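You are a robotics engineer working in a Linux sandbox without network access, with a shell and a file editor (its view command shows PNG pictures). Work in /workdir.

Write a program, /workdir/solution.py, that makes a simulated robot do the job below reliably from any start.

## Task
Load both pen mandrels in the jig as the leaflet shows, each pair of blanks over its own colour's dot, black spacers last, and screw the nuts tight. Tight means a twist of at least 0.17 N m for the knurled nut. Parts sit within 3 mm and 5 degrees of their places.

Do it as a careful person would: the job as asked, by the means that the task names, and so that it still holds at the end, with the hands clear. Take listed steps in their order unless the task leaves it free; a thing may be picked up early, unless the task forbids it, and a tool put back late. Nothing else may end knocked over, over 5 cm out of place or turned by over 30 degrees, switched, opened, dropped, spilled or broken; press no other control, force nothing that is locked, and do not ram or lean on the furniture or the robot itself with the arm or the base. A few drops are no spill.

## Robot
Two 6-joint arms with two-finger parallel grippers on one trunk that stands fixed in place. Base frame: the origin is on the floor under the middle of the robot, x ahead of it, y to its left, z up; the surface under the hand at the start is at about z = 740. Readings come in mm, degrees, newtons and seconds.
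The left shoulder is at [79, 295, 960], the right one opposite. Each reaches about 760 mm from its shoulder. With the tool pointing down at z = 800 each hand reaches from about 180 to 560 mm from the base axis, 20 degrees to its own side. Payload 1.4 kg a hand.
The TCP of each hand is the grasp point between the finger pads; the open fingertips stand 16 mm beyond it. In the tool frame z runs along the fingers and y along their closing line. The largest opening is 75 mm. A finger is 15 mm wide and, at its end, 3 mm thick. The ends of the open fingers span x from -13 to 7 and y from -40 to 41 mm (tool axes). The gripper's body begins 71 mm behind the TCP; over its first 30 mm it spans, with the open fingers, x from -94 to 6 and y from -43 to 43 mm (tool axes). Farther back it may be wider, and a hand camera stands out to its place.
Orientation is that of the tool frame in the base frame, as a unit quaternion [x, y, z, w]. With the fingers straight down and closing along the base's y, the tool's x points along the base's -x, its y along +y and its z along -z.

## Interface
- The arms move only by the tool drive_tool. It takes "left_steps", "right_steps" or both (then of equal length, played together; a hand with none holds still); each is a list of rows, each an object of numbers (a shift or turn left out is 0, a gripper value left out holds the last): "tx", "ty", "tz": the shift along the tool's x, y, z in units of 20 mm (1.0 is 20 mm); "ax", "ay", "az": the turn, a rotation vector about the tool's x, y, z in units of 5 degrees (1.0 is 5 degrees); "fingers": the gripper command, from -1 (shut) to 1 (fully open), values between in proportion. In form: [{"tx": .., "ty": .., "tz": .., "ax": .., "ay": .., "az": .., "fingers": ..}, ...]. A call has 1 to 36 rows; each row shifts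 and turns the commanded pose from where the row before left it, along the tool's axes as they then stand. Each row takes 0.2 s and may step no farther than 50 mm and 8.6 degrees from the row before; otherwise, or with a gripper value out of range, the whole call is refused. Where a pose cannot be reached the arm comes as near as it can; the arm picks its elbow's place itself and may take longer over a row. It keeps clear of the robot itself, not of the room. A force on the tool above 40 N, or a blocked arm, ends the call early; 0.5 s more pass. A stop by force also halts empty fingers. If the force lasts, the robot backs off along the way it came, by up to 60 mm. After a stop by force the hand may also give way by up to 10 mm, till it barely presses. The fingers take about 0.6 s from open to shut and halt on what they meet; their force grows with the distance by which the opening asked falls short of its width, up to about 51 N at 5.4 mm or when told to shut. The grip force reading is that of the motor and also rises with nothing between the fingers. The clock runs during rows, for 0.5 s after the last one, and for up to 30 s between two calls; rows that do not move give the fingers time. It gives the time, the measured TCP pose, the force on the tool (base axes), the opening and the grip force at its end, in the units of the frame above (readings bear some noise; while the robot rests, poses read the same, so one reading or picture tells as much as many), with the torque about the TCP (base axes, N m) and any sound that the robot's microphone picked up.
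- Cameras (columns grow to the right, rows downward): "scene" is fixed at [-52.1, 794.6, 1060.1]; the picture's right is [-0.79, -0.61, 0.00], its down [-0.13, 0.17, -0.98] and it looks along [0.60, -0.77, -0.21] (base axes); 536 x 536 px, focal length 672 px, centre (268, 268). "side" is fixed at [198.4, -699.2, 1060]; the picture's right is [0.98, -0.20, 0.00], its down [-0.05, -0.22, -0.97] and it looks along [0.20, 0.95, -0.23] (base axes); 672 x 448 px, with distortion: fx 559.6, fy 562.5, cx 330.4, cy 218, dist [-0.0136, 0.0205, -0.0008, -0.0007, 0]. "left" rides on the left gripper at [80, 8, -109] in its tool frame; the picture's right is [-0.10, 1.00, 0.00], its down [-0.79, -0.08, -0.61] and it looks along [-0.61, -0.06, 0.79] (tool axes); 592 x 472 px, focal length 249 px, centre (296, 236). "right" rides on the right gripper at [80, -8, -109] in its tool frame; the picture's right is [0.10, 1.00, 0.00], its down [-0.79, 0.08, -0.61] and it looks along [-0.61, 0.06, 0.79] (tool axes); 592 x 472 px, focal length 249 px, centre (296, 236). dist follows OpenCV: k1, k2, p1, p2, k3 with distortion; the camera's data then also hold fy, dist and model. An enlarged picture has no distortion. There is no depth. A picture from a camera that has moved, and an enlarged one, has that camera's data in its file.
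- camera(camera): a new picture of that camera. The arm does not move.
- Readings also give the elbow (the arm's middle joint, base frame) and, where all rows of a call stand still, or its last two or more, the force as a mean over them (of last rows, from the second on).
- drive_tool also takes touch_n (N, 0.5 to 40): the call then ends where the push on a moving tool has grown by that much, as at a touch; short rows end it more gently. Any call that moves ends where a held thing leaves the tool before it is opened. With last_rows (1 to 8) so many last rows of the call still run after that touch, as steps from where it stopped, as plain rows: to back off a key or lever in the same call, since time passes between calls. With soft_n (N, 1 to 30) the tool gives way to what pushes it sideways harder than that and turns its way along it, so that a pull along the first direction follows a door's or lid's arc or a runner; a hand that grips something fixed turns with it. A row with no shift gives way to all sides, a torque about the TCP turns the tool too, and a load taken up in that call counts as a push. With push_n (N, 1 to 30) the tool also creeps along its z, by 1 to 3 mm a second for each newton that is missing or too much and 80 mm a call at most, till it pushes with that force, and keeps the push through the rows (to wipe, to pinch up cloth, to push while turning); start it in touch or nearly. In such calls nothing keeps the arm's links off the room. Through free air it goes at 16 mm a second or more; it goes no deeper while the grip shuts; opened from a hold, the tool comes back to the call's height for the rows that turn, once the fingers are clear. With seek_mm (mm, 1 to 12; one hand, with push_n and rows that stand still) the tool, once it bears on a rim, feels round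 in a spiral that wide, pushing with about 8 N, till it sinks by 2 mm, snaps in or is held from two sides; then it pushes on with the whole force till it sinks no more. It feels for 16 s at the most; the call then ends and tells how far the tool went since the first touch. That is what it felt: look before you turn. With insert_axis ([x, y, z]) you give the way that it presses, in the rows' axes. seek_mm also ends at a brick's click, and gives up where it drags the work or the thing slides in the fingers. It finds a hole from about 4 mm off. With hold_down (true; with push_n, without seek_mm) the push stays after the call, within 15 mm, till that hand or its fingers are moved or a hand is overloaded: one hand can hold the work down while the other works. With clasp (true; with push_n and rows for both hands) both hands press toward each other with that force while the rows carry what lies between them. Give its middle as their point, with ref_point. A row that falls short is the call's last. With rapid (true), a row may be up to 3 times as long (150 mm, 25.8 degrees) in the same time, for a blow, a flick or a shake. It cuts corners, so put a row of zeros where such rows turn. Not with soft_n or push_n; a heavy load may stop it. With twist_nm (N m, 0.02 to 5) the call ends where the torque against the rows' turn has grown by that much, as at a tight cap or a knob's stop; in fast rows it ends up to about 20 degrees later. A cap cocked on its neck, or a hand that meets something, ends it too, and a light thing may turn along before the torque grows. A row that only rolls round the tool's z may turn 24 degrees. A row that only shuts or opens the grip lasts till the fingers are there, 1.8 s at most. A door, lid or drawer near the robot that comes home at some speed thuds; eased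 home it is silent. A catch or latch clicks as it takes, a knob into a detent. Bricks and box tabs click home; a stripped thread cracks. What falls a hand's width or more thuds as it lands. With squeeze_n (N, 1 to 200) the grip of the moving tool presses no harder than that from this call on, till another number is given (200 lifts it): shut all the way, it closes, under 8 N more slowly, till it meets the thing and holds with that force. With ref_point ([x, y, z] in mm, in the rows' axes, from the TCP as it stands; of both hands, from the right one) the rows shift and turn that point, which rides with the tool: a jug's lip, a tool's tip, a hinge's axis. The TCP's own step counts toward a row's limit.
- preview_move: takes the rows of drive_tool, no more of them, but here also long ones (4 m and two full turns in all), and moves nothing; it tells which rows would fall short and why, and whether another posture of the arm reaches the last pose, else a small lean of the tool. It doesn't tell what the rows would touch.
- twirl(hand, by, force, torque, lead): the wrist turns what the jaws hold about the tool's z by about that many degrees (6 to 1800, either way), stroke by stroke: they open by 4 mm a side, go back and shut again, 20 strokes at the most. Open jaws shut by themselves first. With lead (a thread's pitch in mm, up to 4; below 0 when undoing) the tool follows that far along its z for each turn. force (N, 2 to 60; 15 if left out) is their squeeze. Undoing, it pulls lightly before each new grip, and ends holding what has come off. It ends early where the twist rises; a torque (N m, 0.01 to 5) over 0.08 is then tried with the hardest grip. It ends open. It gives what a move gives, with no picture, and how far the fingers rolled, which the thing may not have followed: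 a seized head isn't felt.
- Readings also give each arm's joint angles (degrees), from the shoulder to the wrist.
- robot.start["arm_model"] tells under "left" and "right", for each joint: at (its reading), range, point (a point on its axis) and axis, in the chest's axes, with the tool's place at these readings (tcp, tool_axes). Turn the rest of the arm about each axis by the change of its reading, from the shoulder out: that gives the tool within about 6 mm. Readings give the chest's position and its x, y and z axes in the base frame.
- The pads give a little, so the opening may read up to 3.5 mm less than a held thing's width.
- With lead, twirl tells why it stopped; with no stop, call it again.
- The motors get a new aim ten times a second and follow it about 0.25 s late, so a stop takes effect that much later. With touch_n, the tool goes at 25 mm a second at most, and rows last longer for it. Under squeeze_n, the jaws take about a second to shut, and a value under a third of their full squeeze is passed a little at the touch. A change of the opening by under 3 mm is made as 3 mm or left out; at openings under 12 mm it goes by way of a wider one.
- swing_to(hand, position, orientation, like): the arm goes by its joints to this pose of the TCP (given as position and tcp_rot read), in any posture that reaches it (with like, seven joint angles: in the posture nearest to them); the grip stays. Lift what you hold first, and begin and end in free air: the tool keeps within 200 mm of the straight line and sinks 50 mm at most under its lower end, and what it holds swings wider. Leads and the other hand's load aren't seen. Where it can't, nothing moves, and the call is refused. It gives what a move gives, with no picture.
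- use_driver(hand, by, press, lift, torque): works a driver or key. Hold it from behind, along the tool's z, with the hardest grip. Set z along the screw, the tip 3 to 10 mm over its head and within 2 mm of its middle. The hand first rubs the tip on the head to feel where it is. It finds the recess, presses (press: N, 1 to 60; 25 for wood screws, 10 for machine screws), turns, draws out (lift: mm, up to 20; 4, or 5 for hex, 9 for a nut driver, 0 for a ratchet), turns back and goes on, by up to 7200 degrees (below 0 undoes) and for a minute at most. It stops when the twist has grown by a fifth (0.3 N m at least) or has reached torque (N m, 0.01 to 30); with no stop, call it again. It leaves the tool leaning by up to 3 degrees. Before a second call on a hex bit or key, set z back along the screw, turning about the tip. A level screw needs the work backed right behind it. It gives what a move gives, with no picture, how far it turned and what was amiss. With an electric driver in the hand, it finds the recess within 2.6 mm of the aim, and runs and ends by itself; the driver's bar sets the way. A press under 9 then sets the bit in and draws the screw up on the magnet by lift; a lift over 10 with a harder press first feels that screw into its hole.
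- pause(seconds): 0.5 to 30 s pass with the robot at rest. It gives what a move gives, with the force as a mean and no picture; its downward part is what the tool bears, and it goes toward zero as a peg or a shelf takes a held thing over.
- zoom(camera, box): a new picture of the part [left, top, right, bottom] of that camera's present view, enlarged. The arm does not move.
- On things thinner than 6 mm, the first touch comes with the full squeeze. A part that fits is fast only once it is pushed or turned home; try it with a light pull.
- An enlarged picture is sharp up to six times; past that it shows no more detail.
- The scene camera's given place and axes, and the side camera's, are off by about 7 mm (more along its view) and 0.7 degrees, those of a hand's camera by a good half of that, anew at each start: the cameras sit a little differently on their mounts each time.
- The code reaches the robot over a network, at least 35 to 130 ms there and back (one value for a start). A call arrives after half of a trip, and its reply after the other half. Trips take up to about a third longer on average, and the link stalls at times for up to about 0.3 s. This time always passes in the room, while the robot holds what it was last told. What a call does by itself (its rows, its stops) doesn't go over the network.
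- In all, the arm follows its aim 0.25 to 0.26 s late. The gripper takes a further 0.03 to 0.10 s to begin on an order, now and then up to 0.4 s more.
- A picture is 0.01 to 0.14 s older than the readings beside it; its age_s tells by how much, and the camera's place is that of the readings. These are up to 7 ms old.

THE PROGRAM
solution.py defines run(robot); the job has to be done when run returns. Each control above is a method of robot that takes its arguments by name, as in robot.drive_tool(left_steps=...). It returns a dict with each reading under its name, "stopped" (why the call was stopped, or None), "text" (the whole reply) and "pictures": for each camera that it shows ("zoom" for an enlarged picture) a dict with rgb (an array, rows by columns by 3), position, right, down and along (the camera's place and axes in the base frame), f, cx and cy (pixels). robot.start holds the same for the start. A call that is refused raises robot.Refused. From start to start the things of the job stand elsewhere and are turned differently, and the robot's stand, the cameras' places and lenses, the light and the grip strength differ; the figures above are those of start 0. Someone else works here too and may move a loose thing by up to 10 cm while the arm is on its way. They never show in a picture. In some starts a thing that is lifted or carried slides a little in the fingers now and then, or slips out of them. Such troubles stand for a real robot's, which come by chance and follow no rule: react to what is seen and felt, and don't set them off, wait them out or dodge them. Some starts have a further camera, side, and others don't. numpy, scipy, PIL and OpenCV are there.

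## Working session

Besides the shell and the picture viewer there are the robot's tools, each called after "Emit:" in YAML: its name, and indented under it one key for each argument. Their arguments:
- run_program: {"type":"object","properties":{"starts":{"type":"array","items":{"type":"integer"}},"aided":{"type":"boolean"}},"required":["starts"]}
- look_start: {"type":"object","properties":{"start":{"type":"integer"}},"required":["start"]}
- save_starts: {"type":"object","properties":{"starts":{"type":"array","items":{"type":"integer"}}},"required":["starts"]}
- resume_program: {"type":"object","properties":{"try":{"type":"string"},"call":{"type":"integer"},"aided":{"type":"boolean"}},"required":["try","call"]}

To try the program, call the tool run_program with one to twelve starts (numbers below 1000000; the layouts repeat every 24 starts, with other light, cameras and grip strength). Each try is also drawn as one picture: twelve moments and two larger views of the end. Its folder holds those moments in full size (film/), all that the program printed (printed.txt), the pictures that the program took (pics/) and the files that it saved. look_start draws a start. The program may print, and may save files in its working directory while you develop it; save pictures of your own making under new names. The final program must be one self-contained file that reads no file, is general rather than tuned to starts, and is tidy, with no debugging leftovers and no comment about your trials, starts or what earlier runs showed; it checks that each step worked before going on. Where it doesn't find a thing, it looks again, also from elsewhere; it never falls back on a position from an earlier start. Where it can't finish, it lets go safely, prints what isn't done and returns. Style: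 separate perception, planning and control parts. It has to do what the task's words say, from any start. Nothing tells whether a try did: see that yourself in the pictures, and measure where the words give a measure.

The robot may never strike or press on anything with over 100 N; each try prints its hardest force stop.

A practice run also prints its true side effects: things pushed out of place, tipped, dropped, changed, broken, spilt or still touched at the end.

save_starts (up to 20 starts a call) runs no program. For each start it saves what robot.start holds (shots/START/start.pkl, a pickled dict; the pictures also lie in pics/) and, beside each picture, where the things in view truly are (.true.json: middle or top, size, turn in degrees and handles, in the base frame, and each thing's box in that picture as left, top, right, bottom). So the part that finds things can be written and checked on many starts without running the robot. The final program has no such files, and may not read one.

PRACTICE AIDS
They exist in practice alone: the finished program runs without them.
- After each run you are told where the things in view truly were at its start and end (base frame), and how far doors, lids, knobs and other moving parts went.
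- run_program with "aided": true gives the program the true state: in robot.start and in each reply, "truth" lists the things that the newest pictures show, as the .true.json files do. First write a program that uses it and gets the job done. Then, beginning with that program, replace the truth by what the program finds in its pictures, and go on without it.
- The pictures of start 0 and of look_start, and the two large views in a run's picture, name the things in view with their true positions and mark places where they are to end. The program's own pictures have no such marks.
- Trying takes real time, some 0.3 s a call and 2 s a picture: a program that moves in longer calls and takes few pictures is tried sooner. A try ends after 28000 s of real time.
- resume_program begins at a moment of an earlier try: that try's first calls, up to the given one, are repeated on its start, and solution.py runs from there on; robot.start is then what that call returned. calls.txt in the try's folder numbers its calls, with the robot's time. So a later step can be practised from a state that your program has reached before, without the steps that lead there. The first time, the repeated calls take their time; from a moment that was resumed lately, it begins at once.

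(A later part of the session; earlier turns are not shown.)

```bash
cd /workdir && ls -la src dev && wc -l src/*.py && cat src/a_base.py
```

```text
dev:
total 272
drwxr-xr-x 2 agent agent   4096 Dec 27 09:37 .
drwxr-xr-x 8 agent agent   4096 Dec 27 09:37 ..
-rw-r--r-- 1 agent agent   5327 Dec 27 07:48 base.py
-rw-r--r-- 1 agent agent    319 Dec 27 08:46 build.py
-rw-r--r-- 1 agent agent    356 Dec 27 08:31 ds.py
-rw-r--r-- 1 agent agent   2327 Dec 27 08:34 ev_det.py
-rw-r--r-- 1 agent agent   1218 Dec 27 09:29 ev_fric.py
-rw-r--r-- 1 agent agent   1562 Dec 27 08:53 ev_plan.py
-rw-r--r-- 1 agent agent   1176 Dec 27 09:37 ev_see.py
-rw-r--r-- 1 agent agent   2780 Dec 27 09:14 ev_shape.py
-rw-r--r-- 1 agent agent   1844 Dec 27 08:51 ev_survey.py
-rw-r--r-- 1 agent agent   3691 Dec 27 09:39 hooks.py
-rw-r--r-- 1 agent agent   1914 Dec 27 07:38 kin.py
-rwxr-xr-x 1 agent agent     54 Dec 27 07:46 last.sh
-rw-r--r-- 1 agent agent    969 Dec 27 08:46 lib.py
-rw-r--r-- 1 agent agent    475 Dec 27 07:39 mont.py
-rw-r--r-- 1 agent agent   3418 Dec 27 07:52 per.py
-rw-r--r-- 1 agent agent 170054 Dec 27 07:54 pnp.pkl
-rw-r--r-- 1 agent agent    600 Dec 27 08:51 sh_survey.py
-rw-r--r-- 1 agent agent    406 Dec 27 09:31 sub.py
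-rw-r--r-- 1 agent agent    656 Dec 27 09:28 x_m1.py
-rw-r--r-- 1 agent agent    965 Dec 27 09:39 x_m2.py
-rw-r--r-- 1 agent agent   1505 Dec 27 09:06 x_pulse.py
-rw-r--r-- 1 agent agent   1556 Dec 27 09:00 x_settle.py
-rw-r--r-- 1 agent agent   1030 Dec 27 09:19 x_survey.py
-rw-r--r-- 1 agent agent   2621 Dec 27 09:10 x_sync.py

src:
total 112
drwxr-xr-x 2 agent agent  4096 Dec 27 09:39 .
drwxr-xr-x 8 agent agent  4096 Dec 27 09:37 ..
-rw-r--r-- 1 agent agent  5946 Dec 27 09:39 a_base.py
-rw-r--r-- 1 agent agent 30073 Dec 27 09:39 b_perception.py
-rw-r--r-- 1 agent agent 11188 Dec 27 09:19 c_calibration.py
-rw-r--r-- 1 agent agent 17336 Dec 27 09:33 d_planning.py
-rw-r--r-- 1 agent agent 11343 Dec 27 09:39 e_control.py
-rw-r--r-- 1 agent agent  5605 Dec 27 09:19 f_survey.py
-rw-r--r-- 1 agent agent  9253 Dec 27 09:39 g_skills.py
  172 src/a_base.py
  620 src/b_perception.py
  213 src/c_calibration.py
  370 src/d_planning.py
  226 src/e_control.py
  117 src/f_survey.py
  196 src/g_skills.py
 1914 total
"""Load two pen mandrels in their jig and screw the nuts tight.

Lengths are in mm and angles in degrees, in the robot's base frame.  The file has four parts:
perception, the arms' calibration, planning and control, followed by the job itself.
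"""
from contextlib import suppress
from copy import copy
from dataclasses import dataclass, field, replace
from functools import cached_property, partial
from itertools import combinations, product

import cv2
import numpy as np
from scipy.sparse.csgraph import dijkstra
from scipy.spatial.transform import Rotation

# ======================================================================================
# Dimensions of the kit and of the hand
# ======================================================================================

TABLE = 740.0
AREA = ((190.0, 760.0), (-680.0, 680.0))                         # the table within the arms' reach
UP = np.array([0.0, 0.0, 1.0])

PARTS = {"steel": (6.5, 11.0), "brass": (8.0, 12.0), "spacer": (7.5, 16.0), "nut": (12.5, 11.0),
         "yellow": (9.5, 50.0), "purple": (9.5, 50.0)}           # half width and height
BLANKS = ("yellow", "purple")
COUNTS = {"steel": 4, "brass": 2, "spacer": 2, "nut": 2, "yellow": 2, "purple": 2}
WEIGHTS = {"steel": 0.08, "brass": 0.16, "spacer": 0.1, "nut": 0.4, "yellow": 0.2, "purple": 0.2, "mandrel": 2.0}
CHAMFERS = {"steel": 0.45, "brass": 0.5, "spacer": 0.5, "nut": 0.9}
BORE, BORE_MOUTH = 3.3, 4.15

JIG_HEIGHT, JIG_HALF, JIG_FOOT = 67.0, (33.0, 85.0), (47.0, 99.0)
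SOCKET_OFFSET, SOCKET_MOUTH, DOT_OFFSET, DOT_RADIUS = 55.0, 13.3, 23.5, 6.5
RACK_HEIGHT, RACK_HALF, RACK_FOOT, RACK_PITCH = 56.0, (56.0, 23.0), (80.0, 36.0), 68.0
FOOT_HEIGHT, RACK_SEAT = 8.0, 11.0
SOCKET_DEPTH, HEX_TURN = 10.0, 0.0

MANDREL, SHANK, COLLAR_TOP = 240.0, 46.0, 72.0                   # measured from its lower end
THREAD, PITCH = 16.0, 1.0
ROD_RADIUS, COLLAR_FLAT, SHANK_RADIUS, SHANK_END = 3.1, 11.0, 8.75, 7.7

HEIGHTS = {"jig": JIG_HEIGHT, "rack": RACK_HEIGHT, "socket": 0.0, "mandrel": MANDREL,
           **{kind: height for kind, (_, height) in PARTS.items()}}

FULL_GAP = 75.0


class Trouble(Exception):
    """A step did not work."""


# ======================================================================================
# Geometry
# ======================================================================================

def unit(v):
    return v / (np.linalg.norm(v, axis=-1, keepdims=True) + 1e-12)


def turned(vector):
    """Matrices of rotation vectors that are given in degrees."""
    vector = np.asarray(vector, float)
    flat = Rotation.from_rotvec(np.radians(vector.reshape(-1, 3))).as_matrix()
    return flat.reshape(vector.shape + (3,))


def turn_of(matrix):
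    """Rotation vectors, in degrees, of matrices."""
    flat = Rotation.from_matrix(matrix.reshape(-1, 3, 3)).as_rotvec(degrees=True)
    return flat.reshape(matrix.shape[:-1])


def yawed(angle):
    return turned(np.multiply.outer(angle, UP))


def heading(angle):
    return yawed(angle)[..., 0]


def bearing(v):
    return np.degrees(np.arctan2(v[..., 1], v[..., 0]))


def wrap(angle, period=360.0):
    return (angle + period / 2) % period - period / 2


def evenly(limit, step):
    """Values from -limit to limit, about step apart, with zero among them."""
    count = int(limit / step + 0.5)
    return np.arange(-count, count + 1) * limit / max(count, 1)


def level_distance(a, b):
    return np.linalg.norm((np.asarray(a) - b)[..., :2], axis=-1)


def tool_axes(azimuth, tilt, spin=0.0):
    """The tool leaning by tilt from straight down toward azimuth, then rolled by spin."""
    return (yawed(azimuth) @ turned(np.multiply.outer(180.0 - np.asarray(tilt), [0, 1, 0]))
            @ yawed(spin))


def pose_of(place, axes):
    """Homogeneous matrices of places and axes."""
    place, axes = np.asarray(place, float), np.asarray(axes, float)
    pose = np.zeros(np.broadcast_shapes(place.shape[:-1], axes.shape[:-2]) + (4, 4))
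    pose[..., :3, :3], pose[..., :3, 3], pose[..., 3, 3] = axes, place, 1.0
    return pose


def shifted(pose, shift):
    return pose_of(pose[..., :3, 3] + shift, pose[..., :3, :3])


def carried(pose, points):
    """Points given in a pose's own axes, in the frame of that pose."""
    return points @ np.swapaxes(pose[..., :3, :3], -1, -2) + pose[..., None, :3, 3]


def difference(goal, pose):
    """The shift and the turn that take pose to goal."""
    turn = turn_of(goal[..., :3, :3] @ np.swapaxes(pose[..., :3, :3], -1, -2))
    return np.concatenate([goal[..., :3, 3] - pose[..., :3, 3], turn], -1)


@dataclass(eq=False)
class Body:
    """A rigid thing; `at` is the middle of its lower face."""
    kind: str
    at: np.ndarray
    axes: np.ndarray = field(default_factory=lambda: np.eye(3))
    score: float = 0.0
    colours: tuple = ()
    feature: object = None                               # the piece of it that is looked for, if not all
    pivot: float = None                                  # the height of that piece

    def point(self, local):
        return self.at + np.asarray(local, float) @ self.axes.T

    def local(self, point):
        return (point - self.at) @ self.axes

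    @property
    def yaw(self):
        return bearing(self.axes[:, 0])

    @property
    def height(self):
        return HEIGHTS[self.kind]

    @property
    def middle(self):
        return self.point([0, 0, self.height / 2 if self.pivot is None else self.pivot])

    @property
    def top(self):
        return self.point([0, 0, self.height])

    @property
    def pose(self):
        return pose_of(self.at, self.axes)

    def moved(self, shift, turn=(0, 0, 0)):
        """A copy that is shifted, and turned about its middle."""
        turn = turned(turn)
        return replace(self, at=self.middle + shift + turn @ (self.at - self.middle), axes=turn @ self.axes)

    def posed(self, pose):
        return replace(self, at=pose[:3, 3].copy(), axes=pose[:3, :3].copy())
```

```bash
cd /workdir && cat src/b_perception.py
```

```text
# ======================================================================================
# Perception
# ======================================================================================

def sample(image, pixels):
    """The image's values at any array of pixel places; zero outside of it."""
    flat = pixels.reshape(-1, 2).astype(np.float32)
    count = len(flat)
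    width = max(1, min(count, 4096))
    padded = np.zeros((count + -count % width, 2), np.float32)
    padded[:count] = flat
    values = cv2.remap(image, padded.reshape(-1, width, 2), None, cv2.INTER_LINEAR)
    return values.reshape(len(padded), -1)[:count].reshape(pixels.shape[:-1] + image.shape[2:])


class Edges:
    """Strength and direction of the colour edges in an image."""

    def __init__(self, rgb):
        self.colour = cv2.GaussianBlur(np.log(rgb.astype(np.float32) + 20), (0, 0), 1.0)
        across = cv2.Sobel(self.colour, -1, 1, 0, scale=1 / 8)
        down = cv2.Sobel(self.colour, -1, 0, 1, scale=1 / 8)
        add = np.ones((1, 3), np.float32)
        xx, yy, xy = (cv2.transform(p, add) for p in (across * across, down * down, across * down))
        self.tensor = np.dstack([xx, yy, xy])
        self.noise = float(max(6 * np.median((xx + yy)[::5, ::5]), 2e-4))
        self.direction = np.dstack([xx - yy, 2 * xy]) / (xx + yy + self.noise)[..., None]

    def agreement(self, pixels, normals):
        """Near 1 where an edge runs across the normal, near 0 on plain or jumbled ground."""
        seen, x, y = sample(self.direction, pixels), normals[..., 0], normals[..., 1]
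        return seen[..., 0] * (x * x - y * y) + seen[..., 1] * 2 * x * y

    def nearest(self, pixels, normals, reach):
        """How far along each normal the next edge lies, and how clear it is."""
        steps = np.arange(-reach, reach + 0.01, 0.5)
        tensor = sample(self.tensor, pixels[:, None] + normals[:, None] * steps[:, None])
        x, y = normals[:, :1], normals[:, 1:]
        slope = np.sqrt(np.maximum(0, tensor[..., 0] * x * x + tensor[..., 1] * y * y
                                   + 2 * tensor[..., 2] * x * y))
        peaks = np.zeros_like(slope)
        inner = slope[:, 1:-1]
        peaks[:, 1:-1] = inner * ((inner >= slope[:, :-2]) & (inner > slope[:, 2:]))
        merit = peaks / (peaks + 2 * self.noise ** 0.5) * np.exp(-0.85 * (steps / reach) ** 2)
        best, rows = np.clip(merit.argmax(1), 1, len(steps) - 2), np.arange(len(pixels))
        a, b, c = (slope[rows, best + k] for k in (-1, 0, 1))
        between = np.clip(0.5 * (a - c) / np.minimum(a - 2 * b + c, -1e-9), -1, 1)
        power = peaks[rows, best] ** 2
        return steps[best] + 0.5 * between, power / (power + self.noise)


class View:
    """A picture with the pose of its camera; `mask` is set where the hand hides the scene."""

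    def __init__(self, picture):
        self.rgb = np.asarray(picture["rgb"])
        self.focal = picture["f"]
        self.centre = np.array([picture["cx"], picture["cy"]]) - 0.5
        self.pose = pose_of(picture["position"],
                            turned(turn_of(np.c_[picture["right"], picture["down"], picture["along"]])))
        self.mask = None

    eye = property(lambda self: self.pose[:3, 3])
    axes = property(lambda self: self.pose[:3, :3])
    size = property(lambda self: np.array(self.rgb.shape[1::-1]))

    @cached_property
    def edges(self):
        return Edges(self.rgb)

    def forget(self):
        self.__dict__.pop("edges", None)

    def cut(self, points, border=25):
        """The part of the view round these points; None if few of them are in it."""
        shown = self.shows(points)
        if shown.mean() < 0.3:
            return None
        pixels = self.project(points[shown])
        low = np.maximum(pixels.min(0) - border, 0).astype(int)
        window = tuple(slice(low[k], int(pixels[:, k].max() + border)) for k in (1, 0))
        part = copy(self)
        part.forget()
        part.rgb, part.centre = self.rgb[window], self.centre - low
        part.mask = None if self.mask is None else self.mask[window].copy()
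        return part

    def reduced(self, share):
        """The same view with fewer pixels."""
        small, size = copy(self), np.round(self.size * share).astype(int)
        small.forget()
        small.rgb = cv2.resize(self.rgb, size, interpolation=cv2.INTER_AREA)
        small.mask = None if self.mask is None else cv2.resize(self.mask, size, interpolation=cv2.INTER_AREA)
        small.focal, small.centre = self.focal * size[0] / self.size[0], (self.centre + 0.5) * size / self.size - 0.5
        return small

    def hide(self, points):
        """Mask what lies behind the hull of these points."""
        if self.mask is None:
            self.mask = np.zeros(self.rgb.shape[:2], np.uint8)
        if self.depth(points).min() > 10:
            cv2.fillConvexPoly(self.mask, cv2.convexHull(self.project(points).astype(np.int32)), 255)

    def depth(self, points):
        return (points - self.eye) @ self.axes[:, 2]

    def project(self, points):
        local = (points - self.eye) @ self.axes
        return self.centre + self.focal * local[..., :2] / np.maximum(local[..., 2:], 1.0)

    def ray(self, pixels):
        slope = (np.asarray(pixels, float) - self.centre) / self.focal
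        return np.concatenate([slope, np.ones_like(slope[..., :1])], -1) @ self.axes.T

    def at_height(self, pixels, height):
        ray = self.ray(pixels)
        return self.eye + ray * (height - self.eye[2]) / np.minimum(ray[..., 2:], -1e-3)

    def open_at(self, pixels):
        inside = ((pixels > 2) & (pixels < self.size - 3)).all(-1)
        return inside if self.mask is None else inside & (sample(self.mask, pixels) == 0)

    def shows(self, points):
        return self.open_at(self.project(points)) & (self.depth(points) > 20)

    def trace(self, points, tangents):
        """Pixels and normals of a contour."""
        pixels = self.project(points)
        along = unit(self.project(points + 0.05 * tangents) - pixels)
        return pixels, np.stack([-along[..., 1], along[..., 0]], -1)


# ---- Contours: points with tangents in a thing's own axes, as seen from an eye ---------

def arc(radius, height, count, middle=0.0, half=180.0, centre=(0.0, 0.0)):
    angle = np.radians(middle + half * (2 * (np.arange(count) + 0.5) / count - 1))
    cos, sin = np.cos(angle), np.sin(angle)
    return np.c_[centre[0] + radius * cos, centre[1] + radius * sin, np.full(count, height),
                 -sin, cos, np.zeros(count)]


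def line(start, end, count):
    start, way = np.array(start, float), np.subtract(end, start)
    share = (np.arange(count)[:, None] + 0.5) / count
    return np.c_[start + way * share, np.tile(unit(way), (count, 1))]


def flanks(radius, low, high, eye, count):
    """The two lines that bound a cylinder."""
    half = np.arccos(min(1.0, radius / np.hypot(*eye[:2])))
    angles = np.arctan2(eye[1], eye[0]) + np.array([-half, half])
    return [line([x, y, low], [x, y, high], count)
            for x, y in zip(radius * np.cos(angles), radius * np.sin(angles))]


def polygon(flat, sides, centre=(0.0, 0.0)):
    """Corners of a regular polygon that has a side facing along y."""
    angle = np.pi / 2 + (np.arange(sides) + 0.5) * 2 * np.pi / sides
    return centre + np.c_[np.cos(angle), np.sin(angle)] * flat / np.cos(np.pi / sides)


def prism(corners, low, high, eye, count, upright, rounding=0.0):
    """The visible rims and the bounding edges of a prism."""
    following = np.roll(corners, -1, 0)
    way = following - corners
    facing = (eye[0] - corners[:, 0]) * way[:, 1] - (eye[1] - corners[:, 1]) * way[:, 0] > 0
    lines = []
    for i, (a, b) in enumerate(zip(corners, following)):
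        lines += [line([*a, z], [*b, z], count)
                  for z, exposed in ((high, eye[2] > high), (low, eye[2] < low))
                  if exposed or facing[i]]
        if facing[i] != facing[i - 1]:
            a = a - rounding * unit(a)
            lines.append(line([*a, low], [*a, high], upright))
    return lines


def rims(profile, eye, count):
    """The edges of a turned shape that face the eye; its profile runs outward, up and inward."""
    faces, lines = unit(np.diff(profile, axis=0)), []
    for corner, pair in zip(profile[1:], zip(faces, faces[1:])):
        ring = arc(*corner, count)
        sight = unit(eye - ring[:, :3])
        outward = sight[:, 0] * ring[:, 4] - sight[:, 1] * ring[:, 3]
        lines.append(ring[np.maximum(*[rise * outward - run * sight[:, 2] for run, rise in pair]) > 0.03])
    return lines


def outer_lines(profile, eye, count):
    """The lines that bound a slender turned shape on both sides."""
    side = unit(np.cross(UP, eye))
    return [line(sign * r * side + low * UP, sign * s * side + high * UP, count)
            for (r, low), (s, high) in zip(profile, profile[1:]) for sign in (-1, 1)]


def part_contour(kind, eye, detail):
    radius, height = PARTS[kind]
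    toward = bearing(eye)
    if kind in BLANKS:
        lines = prism(polygon(radius, 4), 0.1, height - 0.1, eye, 4 * detail, 9 * detail, 0.4)
    elif detail > 2:
        inner, low, high = radius - CHAMFERS[kind], CHAMFERS[kind], height - CHAMFERS[kind]
        lines = flanks(radius, low, high, eye, 4 * detail) + rims(
            [(0, 0), (inner, 0), (radius, low), (radius, high), (inner, height), (0, height)], eye, 16 * detail)
    else:
        half = np.degrees(np.arccos(min(1.0, radius / np.hypot(*eye[:2]))))
        lines = flanks(radius, 0.5, height - 0.5, eye, 4 * detail)
        for z, exposed in ((height - 0.15, eye[2] > height), (0.15, eye[2] < 0)):
            lines.append(arc(radius - 0.15, z, 20 * detail) if exposed
                         else arc(radius - 0.15, z, 10 * detail, toward, half))
    for z, inward in ((height, -0.85), (0.0, 0.85)):
        steepness = (z - eye[2]) * np.sign(inward) / np.hypot(*eye[:2])
        if steepness > 0.04 and detail == 1:
            lines.append(arc((BORE + BORE_MOUTH) / 2, z + inward / 2, 8))
        elif steepness > 0.04:
            lines += [arc(BORE_MOUTH, z, 6 * detail)] + [arc(BORE, z + inward, 3 * detail, toward + 180, 70)] * int(steepness > 0.2)
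    return lines


def tip_contour(eye, detail, bare):
    """The upper end of a mandrel, down to the height bare."""
    shoulder = MANDREL - THREAD
    thread = [(3.0 if k % 2 else 2.47, MANDREL - 1.1 - k * PITCH / 2) for k in range(28, -1, -1)]
    lines = outer_lines(thread, eye, 1) + outer_lines([thread[-1], (1.92, MANDREL)], eye, detail)
    lines += rims([thread[-1], (1.92, MANDREL), (0, MANDREL)], eye, 6 * detail)
    lines.append(arc(ROD_RADIUS, shoulder, 3 * detail, bearing(eye), 70))
    if bare < shoulder - 3:
        lines += flanks(ROD_RADIUS, bare, shoulder, eye, int((shoulder - bare) * detail / 3))
    return lines


def collar_contour(eye, detail, sunk=0.0):
    """A mandrel's hexagon, less what is sunk in a socket, with a piece of its rod."""
    corners, lines = polygon(COLLAR_FLAT, 6), flanks(ROD_RADIUS, COLLAR_TOP + 2, COLLAR_TOP + 24, eye, 5 * detail)
    lines += [edge for edge in prism(corners, SHANK + 0.5 + sunk, COLLAR_TOP - 2, eye, 2 * detail, 6 * detail)
              if not sunk or edge[-1, 2] > SHANK + 1 + sunk]
    return lines + [edge for edge in prism(corners * 0.84, COLLAR_TOP - 0.1, COLLAR_TOP, eye, 2 * detail, 1)
                    if len(edge) > 1 and edge[0, 2] > COLLAR_TOP - 0.05]


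def shank_contour(eye, detail):
    """A mandrel's hexagon and the taper under it."""
    return (collar_contour(eye, detail) + [arc(SHANK_END, 0.3, 6 * detail, bearing(eye), 80)]
            + outer_lines([(SHANK_END, 1), (SHANK_RADIUS - 0.1, SHANK - 5)], eye, 10 * detail))


def socket_contour(eye, detail):
    """The chamfered mouth of a socket, with its dot."""
    lines = [arc(DOT_RADIUS, 0, 10 * detail, centre=(-DOT_OFFSET, 0))]
    for flat, z in ((SOCKET_MOUTH, 0.0), (SOCKET_MOUTH - 2, -2.0)):
        corners = polygon(flat, 6)
        lines += [line([*a, z], [*b, z], 3 * detail) for a, b in zip(corners, np.roll(corners, -1, 0))
                  if z == 0 or unit(a + b) @ unit(eye[:2]) < -0.3]
    return lines


def jig_contour(eye, detail):
    x, y = JIG_HALF
    z = JIG_HEIGHT - 0.8
    lines = [line([s * x, 4 - y, z], [s * x, y - 4, z], 12 * detail) for s in (-1, 1)]
    for side in (-1, 1):
        lines.append(line([4 - x, side * y, z], [x - 4, side * y, z], 6 * detail))
        lines.append(arc(DOT_RADIUS, JIG_HEIGHT, 12 * detail, centre=(-DOT_OFFSET, side * SOCKET_OFFSET)))
        corners = polygon(SOCKET_MOUTH, 6, np.array([0, side * SOCKET_OFFSET]))
        lines += [line([*a, JIG_HEIGHT], [*b, JIG_HEIGHT], 2 * detail)
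                  for a, b in zip(corners, np.roll(corners, -1, 0))]
    return lines


def whole(body, eye, detail):
    if body.kind == "jig":
        return jig_contour(eye, detail)
    if body.kind == "socket":
        return socket_contour(eye, detail)
    if body.kind == "mandrel":
        return flanks(ROD_RADIUS, COLLAR_TOP + 3, MANDREL - THREAD, eye, 12 * detail)
    return part_contour(body.kind, eye, detail)


def contour(body, eye, detail=1):
    """Points and tangents, in the base frame, of the edges that a body shows to an eye."""
    eye = body.local(eye)
    lines = np.vstack(body.feature(eye, detail) if body.feature else whole(body, eye, detail))
    return body.point(lines[:, :3]), lines[:, 3:] @ body.axes.T


# ---- Matching contours with pictures ---------------------------------------------------

def match(body, view, detail=1, least=0.6):
    """How well the picture shows the body's contour; None if too little of it is in view."""
    points, tangents = contour(body, view.eye, detail)
    shown = view.shows(points)
    if shown.mean() < least:
        return None
    return float(view.edges.agreement(*view.trace(points, tangents))[shown].mean())


def fit(body, views, spread, reaches=(4, 3, 2, 2), detail=2):
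    """Move a body so that its contour lies on the edges in the views.

    spread tells how far the pose may be off: three shifts and three turns about its middle.
    """
    spread = np.maximum(np.array(spread, float), 1e-4)
    moved = np.zeros(6)
    for reach in reaches:
        slopes, gaps, weights = [np.zeros((0, 6))], [[]], [[]]
        for view in views:
            points, tangents = contour(body, view.eye, detail)
            shown = view.shows(points)
            if shown.sum() < 6:
                continue
            points = points[shown]
            pixels, normals = view.trace(points, tangents[shown])
            gap, weight = view.edges.nearest(pixels, normals, reach)
            local = (points - view.eye) @ view.axes
            inward = -(normals * local[:, :2]).sum(1) / local[:, 2]
            shift = (np.c_[normals, inward] * view.focal / local[:, 2:]) @ view.axes.T
            slopes.append(np.c_[shift, np.radians(np.cross(points - body.middle, shift))])
            gaps.append(gap)
            weights.append(weight)
< truncated 73 characters >concatenate(weights)
        step = np.zeros(6)
        for scale in (reach, reach / 2, reach / 3, reach / 3):
            trust = 0.3 * weight / (1 + ((gap - slope @ step) / scale) ** 2)
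            step = np.linalg.solve((slope.T * trust) @ slope + np.diag(spread ** -2.0),
                                   (slope.T * trust) @ gap - moved / spread ** 2)
        moved += step
        body = body.moved(step[:3], step[3:])
    return body


def slide(body, view, radius, scales=(1.0,), turns=((0, 0, 0),), detail=1):
    """Search radius pixels round the body's place in one view; scales move it along the line of sight."""
    steps = np.arange(-int(radius), int(radius) + 1)
    shifts = np.stack(np.meshgrid(steps, steps), -1).reshape(-1, 2).astype(np.float32)
    middle = view.project(body.middle)
    best = replace(body, score=-1.0)
    for turn in turns:
        trial = body.moved(0.0, turn)
        pixels, normals = view.trace(*contour(trial, view.eye, detail))
        for scale in scales:
            tried = (middle + (pixels - middle) * scale).astype(np.float32) + shifts[:, None]
            scores = view.edges.agreement(tried, normals.astype(np.float32)).mean(1)
            k = scores.argmax()
            if scores[k] > best.score:
                place = view.eye + view.ray(middle + shifts[k]) * view.depth(body.middle) / scale
                best = replace(trial.moved(place - body.middle), score=float(scores[k]))
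    return best


def locate(body, view, radius, turning=(0, 0, 0), farther=0.03):
    """Find a body in a close view: within radius mm, a turn either way and a share of its distance."""
    depth, turning = view.depth(body.middle), np.array(turning, float)
    turns = np.outer(evenly(np.linalg.norm(turning), 3.0), unit(turning))
    fine = body.kind == "mandrel" and body.middle[2] - body.at[2] > COLLAR_TOP
    coarse = view.reduced(min(1.0, (6.0 if fine else 2.5) * depth / view.focal))
    body = slide(body, coarse, radius * coarse.focal / depth, 1 + evenly(farther, 0.015 if fine else 0.03), turns, 2)
    spread = [3, 3, 3, *np.abs(turning) / 2]
    body = fit(fit(body, [coarse], spread, (2, 2), 2), [view], spread, (3, 2, 2) if fine else (4, 3, 2, 2), 3)
    body.score = match(body, view, 3, 0.5) or 0.0
    return body


@dataclass
class Fix:
    """A body as one look found it; its place is less sure along the line of sight than across it."""
    body: Body
    sight: np.ndarray
    along: float = 1.0

    def weight(self, blur):
        """blur is how far the hand's readings may have strayed since the look."""
        across, along = 0.12 ** 2 + blur ** 2, self.along ** 2 + blur ** 2
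        return np.eye(3) / across + np.outer(self.sight, self.sight) * (1 / along - 1 / across)


def combined(fixes, blur=0.8):
    """The body of the last fix, moved to the place that fits them all."""
    weights = np.array([fix.weight(blur * (fix is not fixes[-1])) for fix in fixes])
    places = np.array([fix.body.middle for fix in fixes])
    trust = np.ones(len(fixes))
    for _ in range(4):
        place = np.linalg.solve(np.einsum("n,nij->ij", trust, weights), np.einsum("n,nij,nj->i", trust, weights, places))
        trust = 1 / (1 + np.einsum("ni,nij,nj->n", places - place, weights, places - place) / 5)
    return fixes[-1].body.moved(place - places[-1])


# ---- Colours ---------------------------------------------------------------------------

def tint(colour):
    """Brightness, yellowness and purpleness of a colour given as logarithms over the table's."""
    red, green, blue = np.moveaxis(colour, -1, 0)
    return (red + green + blue) / 3, (red + green) / 2 - blue, (red + blue) / 2 - green


def table_colour(view):
    """The commonest pale, plain colour in the view."""
    colour = view.edges.colour[::6, ::6].reshape(-1, 3)
    light, yellow, purple = tint(colour)
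    plain = np.linalg.norm(view.edges.direction[::6, ::6], axis=-1).ravel() < 0.3
    pale = plain & (light > np.percentile(light, 90) - 0.45) & (yellow < 0.4) & (np.abs(purple) < 0.15)
    return np.median(colour[pale] if pale.sum() > 20 else colour, 0)


def colour_of(body, view):
    """The tint of a part against the table round it."""
    radius, height = PARTS[body.kind]
    toward = bearing(body.local(view.eye))
    inside = np.vstack([arc((radius + BORE_MOUTH) / 2, height, 10)]
                       + [arc(radius * 0.9, height * z, 5, toward, 55) for z in (0.3, 0.5, 0.7)])
    pixels = view.project(body.point(inside[:, :3]))
    shown = view.open_at(pixels)
    own = np.median(sample(view.edges.colour, pixels[shown] if shown.any() else pixels), 0)
    table = table_colour(view)
    rim = view.project(body.at + np.vstack([arc(radius + gap, 0, 16)[:, :3] for gap in (5, 11)]))
    around = sample(view.edges.colour, rim)
    light, yellow, purple = tint(around - table)
    bare = (light > -0.6) & (np.abs(yellow) < 0.17) & (np.abs(purple) < 0.08)
    return (*tint(own - (np.median(around[bare], 0) if bare.sum() > 5 else table)), bare.mean())


def kinds_for(light, yellow, purple):
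    if yellow > 0.38 and purple < 0.05:
        return ("brass", "nut", "yellow")
    if purple > 0.17 and yellow < 0.2:
        return ("purple",)
    if abs(purple) < 0.14 and -0.25 < yellow < 0.33:
        return ("spacer",) if light < -0.8 else ("steel",)
    return ()


# ---- Finding the loose parts -----------------------------------------------------------

def ring_kernel(radius):
    """Weights that sum up the edge directions round a circle."""
    half = int(radius + 2)
    x, y = np.meshgrid(*[np.arange(-half, half + 1.0)] * 2)
    band = np.maximum(0, 1 - np.abs(np.hypot(x, y) - radius) / 1.2)
    angle = 2 * np.arctan2(y, x)
    return [(band * wave(angle) / band.sum()).astype(np.float32) for wave in (np.cos, np.sin)]


def round_marks(view, height, cell=0.8, range_=520.0):
    """Pixels where a bore or a small round face may lie on a level plane."""
    border = np.stack(np.meshgrid(*[np.linspace(0, n, 24) for n in view.size]), -1).reshape(-1, 2)
    ground = view.at_height(border, height)
    ground = ground[level_distance(ground, view.eye) < range_]
    if len(ground) < 20:
        return np.zeros((0, 2))
    xs, ys = (np.arange(ground[:, k].min() - 10, ground[:, k].max() + 10, cell) for k in (0, 1))
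    corner = np.array([xs[0], ys[0], height]) - view.eye
    lens = np.array([[view.focal, 0, view.centre[0]], [0, view.focal, view.centre[1]], [0, 0, 1]])
    warp = lens @ view.axes.T @ np.c_[[cell, 0, 0], [0, cell, 0], corner]
    plan = cv2.warpPerspective(cv2.GaussianBlur(view.rgb, (0, 0), 0.6), warp, (len(xs), len(ys)),
                               flags=cv2.INTER_LINEAR | cv2.WARP_INVERSE_MAP,
                               borderMode=cv2.BORDER_REPLICATE)
    colour = np.log(plan.astype(np.float32) + 20)
    across, down = (cv2.Sobel(colour, -1, *order, scale=1 / 8) for order in ((1, 0), (0, 1)))
    add = np.ones((1, 3), np.float32)
    xx, yy, xy = (cv2.transform(p, add) for p in (across * across, down * down, across * down))
    total = xx + yy + view.edges.noise * 1.5
    cos, sin = (xx - yy) / total, 2 * xy / total

    def rings(*radii):
        return np.max([cv2.filter2D(cos, -1, a) + cv2.filter2D(sin, -1, b)
                       for a, b in (ring_kernel(r / cell) for r in radii)], 0)

    bore, rim = rings(3.4, 4.4), rings(6.3, 7.5)
    merit = np.maximum(np.maximum(bore, rim), 0.65 * (bore + rim))
    rows, columns = np.nonzero((merit > 0.5) & (merit == cv2.dilate(merit, np.ones((11, 11)))))
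    order = np.argsort(-merit[rows, columns])[:70]
    places = np.c_[xs[columns], ys[rows], np.full(len(rows), height)][order]
    return view.project(places[view.shows(places) & (level_distance(places, view.eye) < range_)])


def settle(body, view, slack=0.1):
    """Fit a part in one view, letting its distance vary by the share slack, and rate it."""
    distance = np.linalg.norm(body.middle - view.eye)
    spread = [slack * distance] * 3 + [0, 0, 20 if body.kind in BLANKS else 0]
    detail = 1 if view.focal / distance < 3 else 2
    body = fit(body, [view], spread, (3, 2, 2), detail)
    body.score = match(body, view, 1, 0.75) or 0.0
    *colour, bare = colour_of(body, view)
    if body.kind not in kinds_for(*colour) or bare < 0.3:
        body.score = 0.0
    return body


def find_parts(view, least=0.6):
    """The parts that stand on the table in this view."""
    table, found = table_colour(view), []
    for pixel in round_marks(view, TABLE + 12):
        face = view.project(view.at_height(pixel, TABLE + 12) + arc(5.8, 0, 12)[:, :3])
        light, yellow, purple = tint(np.median(sample(view.edges.colour, face), 0) - table)
        kinds = kinds_for(light, yellow, purple)
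        if kinds == ("steel",):
            kinds += ("spacer",)
        if light > 0.1:                                  # a face that mirrors a lamp
            kinds = ("steel", "brass", "nut")
        tried = []
        for kind in kinds:
            height = PARTS[kind][1]
            body = Body(kind, view.at_height(pixel, TABLE + height) - height * UP)
            body = slide(body, view, 3, (0.92, 1.0, 1.08), np.outer(range(0, 90 if kind in BLANKS else 1, 10), UP))
            if body.score > least - 0.25:
                tried.append(settle(body, view))
        found += sorted(tried, key=lambda b: -b.score)[:1]
    kept = []
    for body in sorted(found, key=lambda b: -b.score):
        pixel = view.project(body.middle)
        place = view.at_height(pixel, TABLE + body.height / 2)
        scale = view.depth(place) / view.depth(body.middle)
        body.at = place - UP * body.height / 2
        if body.score > least and 0.8 < scale < 1.25 and all(
                level_distance(body.at, other.at) > 12 for other in kept):
            kept.append(body)
    return kept



# ---- Finding the jig and the mandrels --------------------------------------------------

def views_of(body, views):
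    cuts = [view.cut(contour(body, view.eye)[0]) for view in views]
    return [cut for cut in cuts if cut is not None]


def confirm(body, views, spread, reaches=(6, 4, 3, 2)):
    """Fit a body to all views that show it, and rate it by the better half of them."""
    cuts = views_of(body, views)
    body = fit(body, cuts, spread, reaches)
    scores = sorted(match(body, cut, 1, 0.3) or 0.0 for cut in cuts)
    body.score = float(np.mean(scores[len(scores) // 2:])) if scores else 0.0
    return body


def dots(view):
    """Places on the level of the jig's plate where the view shows a yellow or a purple dot."""
    _, yellow, purple = tint(view.edges.colour - table_colour(view))
    places = []
    for blobs in ((yellow > 0.75) & (purple < -0.2), (purple > 0.25) & (yellow < 0.1)):
        _, _, stats, pixels = cv2.connectedComponentsWithStats(blobs.astype(np.uint8))
        corners = view.at_height(pixels[1:, None] + [[0, 0], [1, 0], [0, 1]], TABLE + JIG_HEIGHT)
        cell = np.abs(np.cross(corners[:, 1] - corners[:, 0], corners[:, 2] - corners[:, 0])[:, 2])
        share = stats[1:, cv2.CC_STAT_AREA] * cell / (np.pi * DOT_RADIUS ** 2)
        places.append(corners[(share > 0.5) & (share < 1.7), 0])
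    view.forget()
    return places


def find_jig(views):
    """The jig, with its y toward the purple dot; None if it is not seen."""
    tried = []
    for view in views:
        for yellow, purple in product(*dots(view)):
            if abs(level_distance(yellow, purple) - 2 * SOCKET_OFFSET) < 8:
                for side in (1, -1):
                    axes = yawed(bearing(purple - yellow) - 90 * side)
                    at = (yellow + purple) / 2 + axes @ [DOT_OFFSET, 0, -JIG_HEIGHT]
                    jig = fit(Body("jig", at, axes), [view], [4, 4, 4, 0, 0, 3], (6, 4, 3, 2))
                    jig.score, jig.colours = match(jig, view, 1, 0.5) or 0.0, ("yellow", "purple")[::side]
                    tried.append(jig)
        view.forget()
    best = max(tried, key=lambda jig: jig.score, default=None)
    return confirm(best, views, [4, 4, 3, 0, 0, 3]) if best and best.score > 0.5 else None


def find_rods(views, count, cell=3.0):
    """The likeliest places of upright mandrels, voted for by the upright edges in the views."""
    xs, ys = np.arange(*AREA[0], cell), np.arange(*AREA[1], cell)
    grid = np.stack(np.meshgrid(xs, ys, [0.0], indexing="ij"), -1).reshape(-1, 3).astype(np.float32)
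    votes, chances = np.zeros(len(grid)), np.zeros(len(grid))
    for view in views:
        blurred = cv2.GaussianBlur(view.edges.direction, (0, 0), 2.5)
        near = np.nonzero(view.shows(grid + (TABLE + 110) * UP))[0]
        for height in np.arange(90, 200, 12):
            pixels, normals = view.trace(grid[near] + (TABLE + height) * UP, UP)
            shown, (x, y), seen = view.open_at(pixels), normals.T, sample(blurred, pixels)
            votes[near] += shown * np.clip(seen[:, 0] * (x * x - y * y) + 2 * seen[:, 1] * x * y, 0, 0.5)
            chances[near] += shown
        view.forget()
    merit = (votes / (chances + 8)).reshape(len(xs), len(ys))
    peaks = np.flatnonzero(merit == cv2.dilate(merit, np.ones((13, 13))))
    return grid[peaks[np.argsort(-merit.ravel()[peaks])[:count]]]


def find_mandrels(views):
    """The two mandrels and their rack; None if they are not seen."""
    rods = [confirm(Body("mandrel", place + (TABLE + RACK_SEAT) * UP), views, [3, 3, 0, 0, 0, 0])
            for place in find_rods(views, 6)]
    pairs = [(a, b) for a, b in combinations(rods, 2)
             if abs(level_distance(a.at, b.at) - RACK_PITCH) < 7 and min(a.score, b.score) > 0.4]
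    if not pairs:
        return None
    a, b = max(pairs, key=lambda pair: pair[0].score + pair[1].score)
    axes = yawed(bearing(b.at - a.at))
    return replace(a, axes=axes), replace(b, axes=axes), Body("rack", (a.at + b.at) / 2 - RACK_SEAT * UP, axes)


# ---- The hand's own fingertips ---------------------------------------------------------

def find_fingertips(views, expected):
    """Pixels of the two dark fingertips, in views that differ only in what lies behind them."""
    grey = np.percentile([cv2.cvtColor(view.rgb, cv2.COLOR_RGB2GRAY) for view in views], 80, axis=0)
    tips = []
    for column, row in expected.astype(int):
        top, left = max(row - 60, 0), column - 70
        patch = grey[top:, left:column + 70]
        dark, light = np.percentile(patch, 3), np.median(patch)
        cover = np.clip((light - patch) / (light - dark) * 1.6 - 0.3, 0, 1)
        _, labels = cv2.connectedComponents((cover > 0.5).astype(np.uint8))
        finger = labels == np.bincount(labels[-1], minlength=2)[1:].argmax() + 1
        cover *= cv2.dilate(finger.astype(np.uint8), np.ones((3, 3)))
        if not 200 < cover.sum() < 6000:
            return None
        end = np.interp(30.0, cover.sum(1).cumsum(), np.arange(len(cover)) + 0.5)
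        cap = cover[:int(end) + 6].sum(0)
        tips.append([left + cap @ np.arange(len(cap)) / cap.sum(), top + end])
    return np.array(tips)
```

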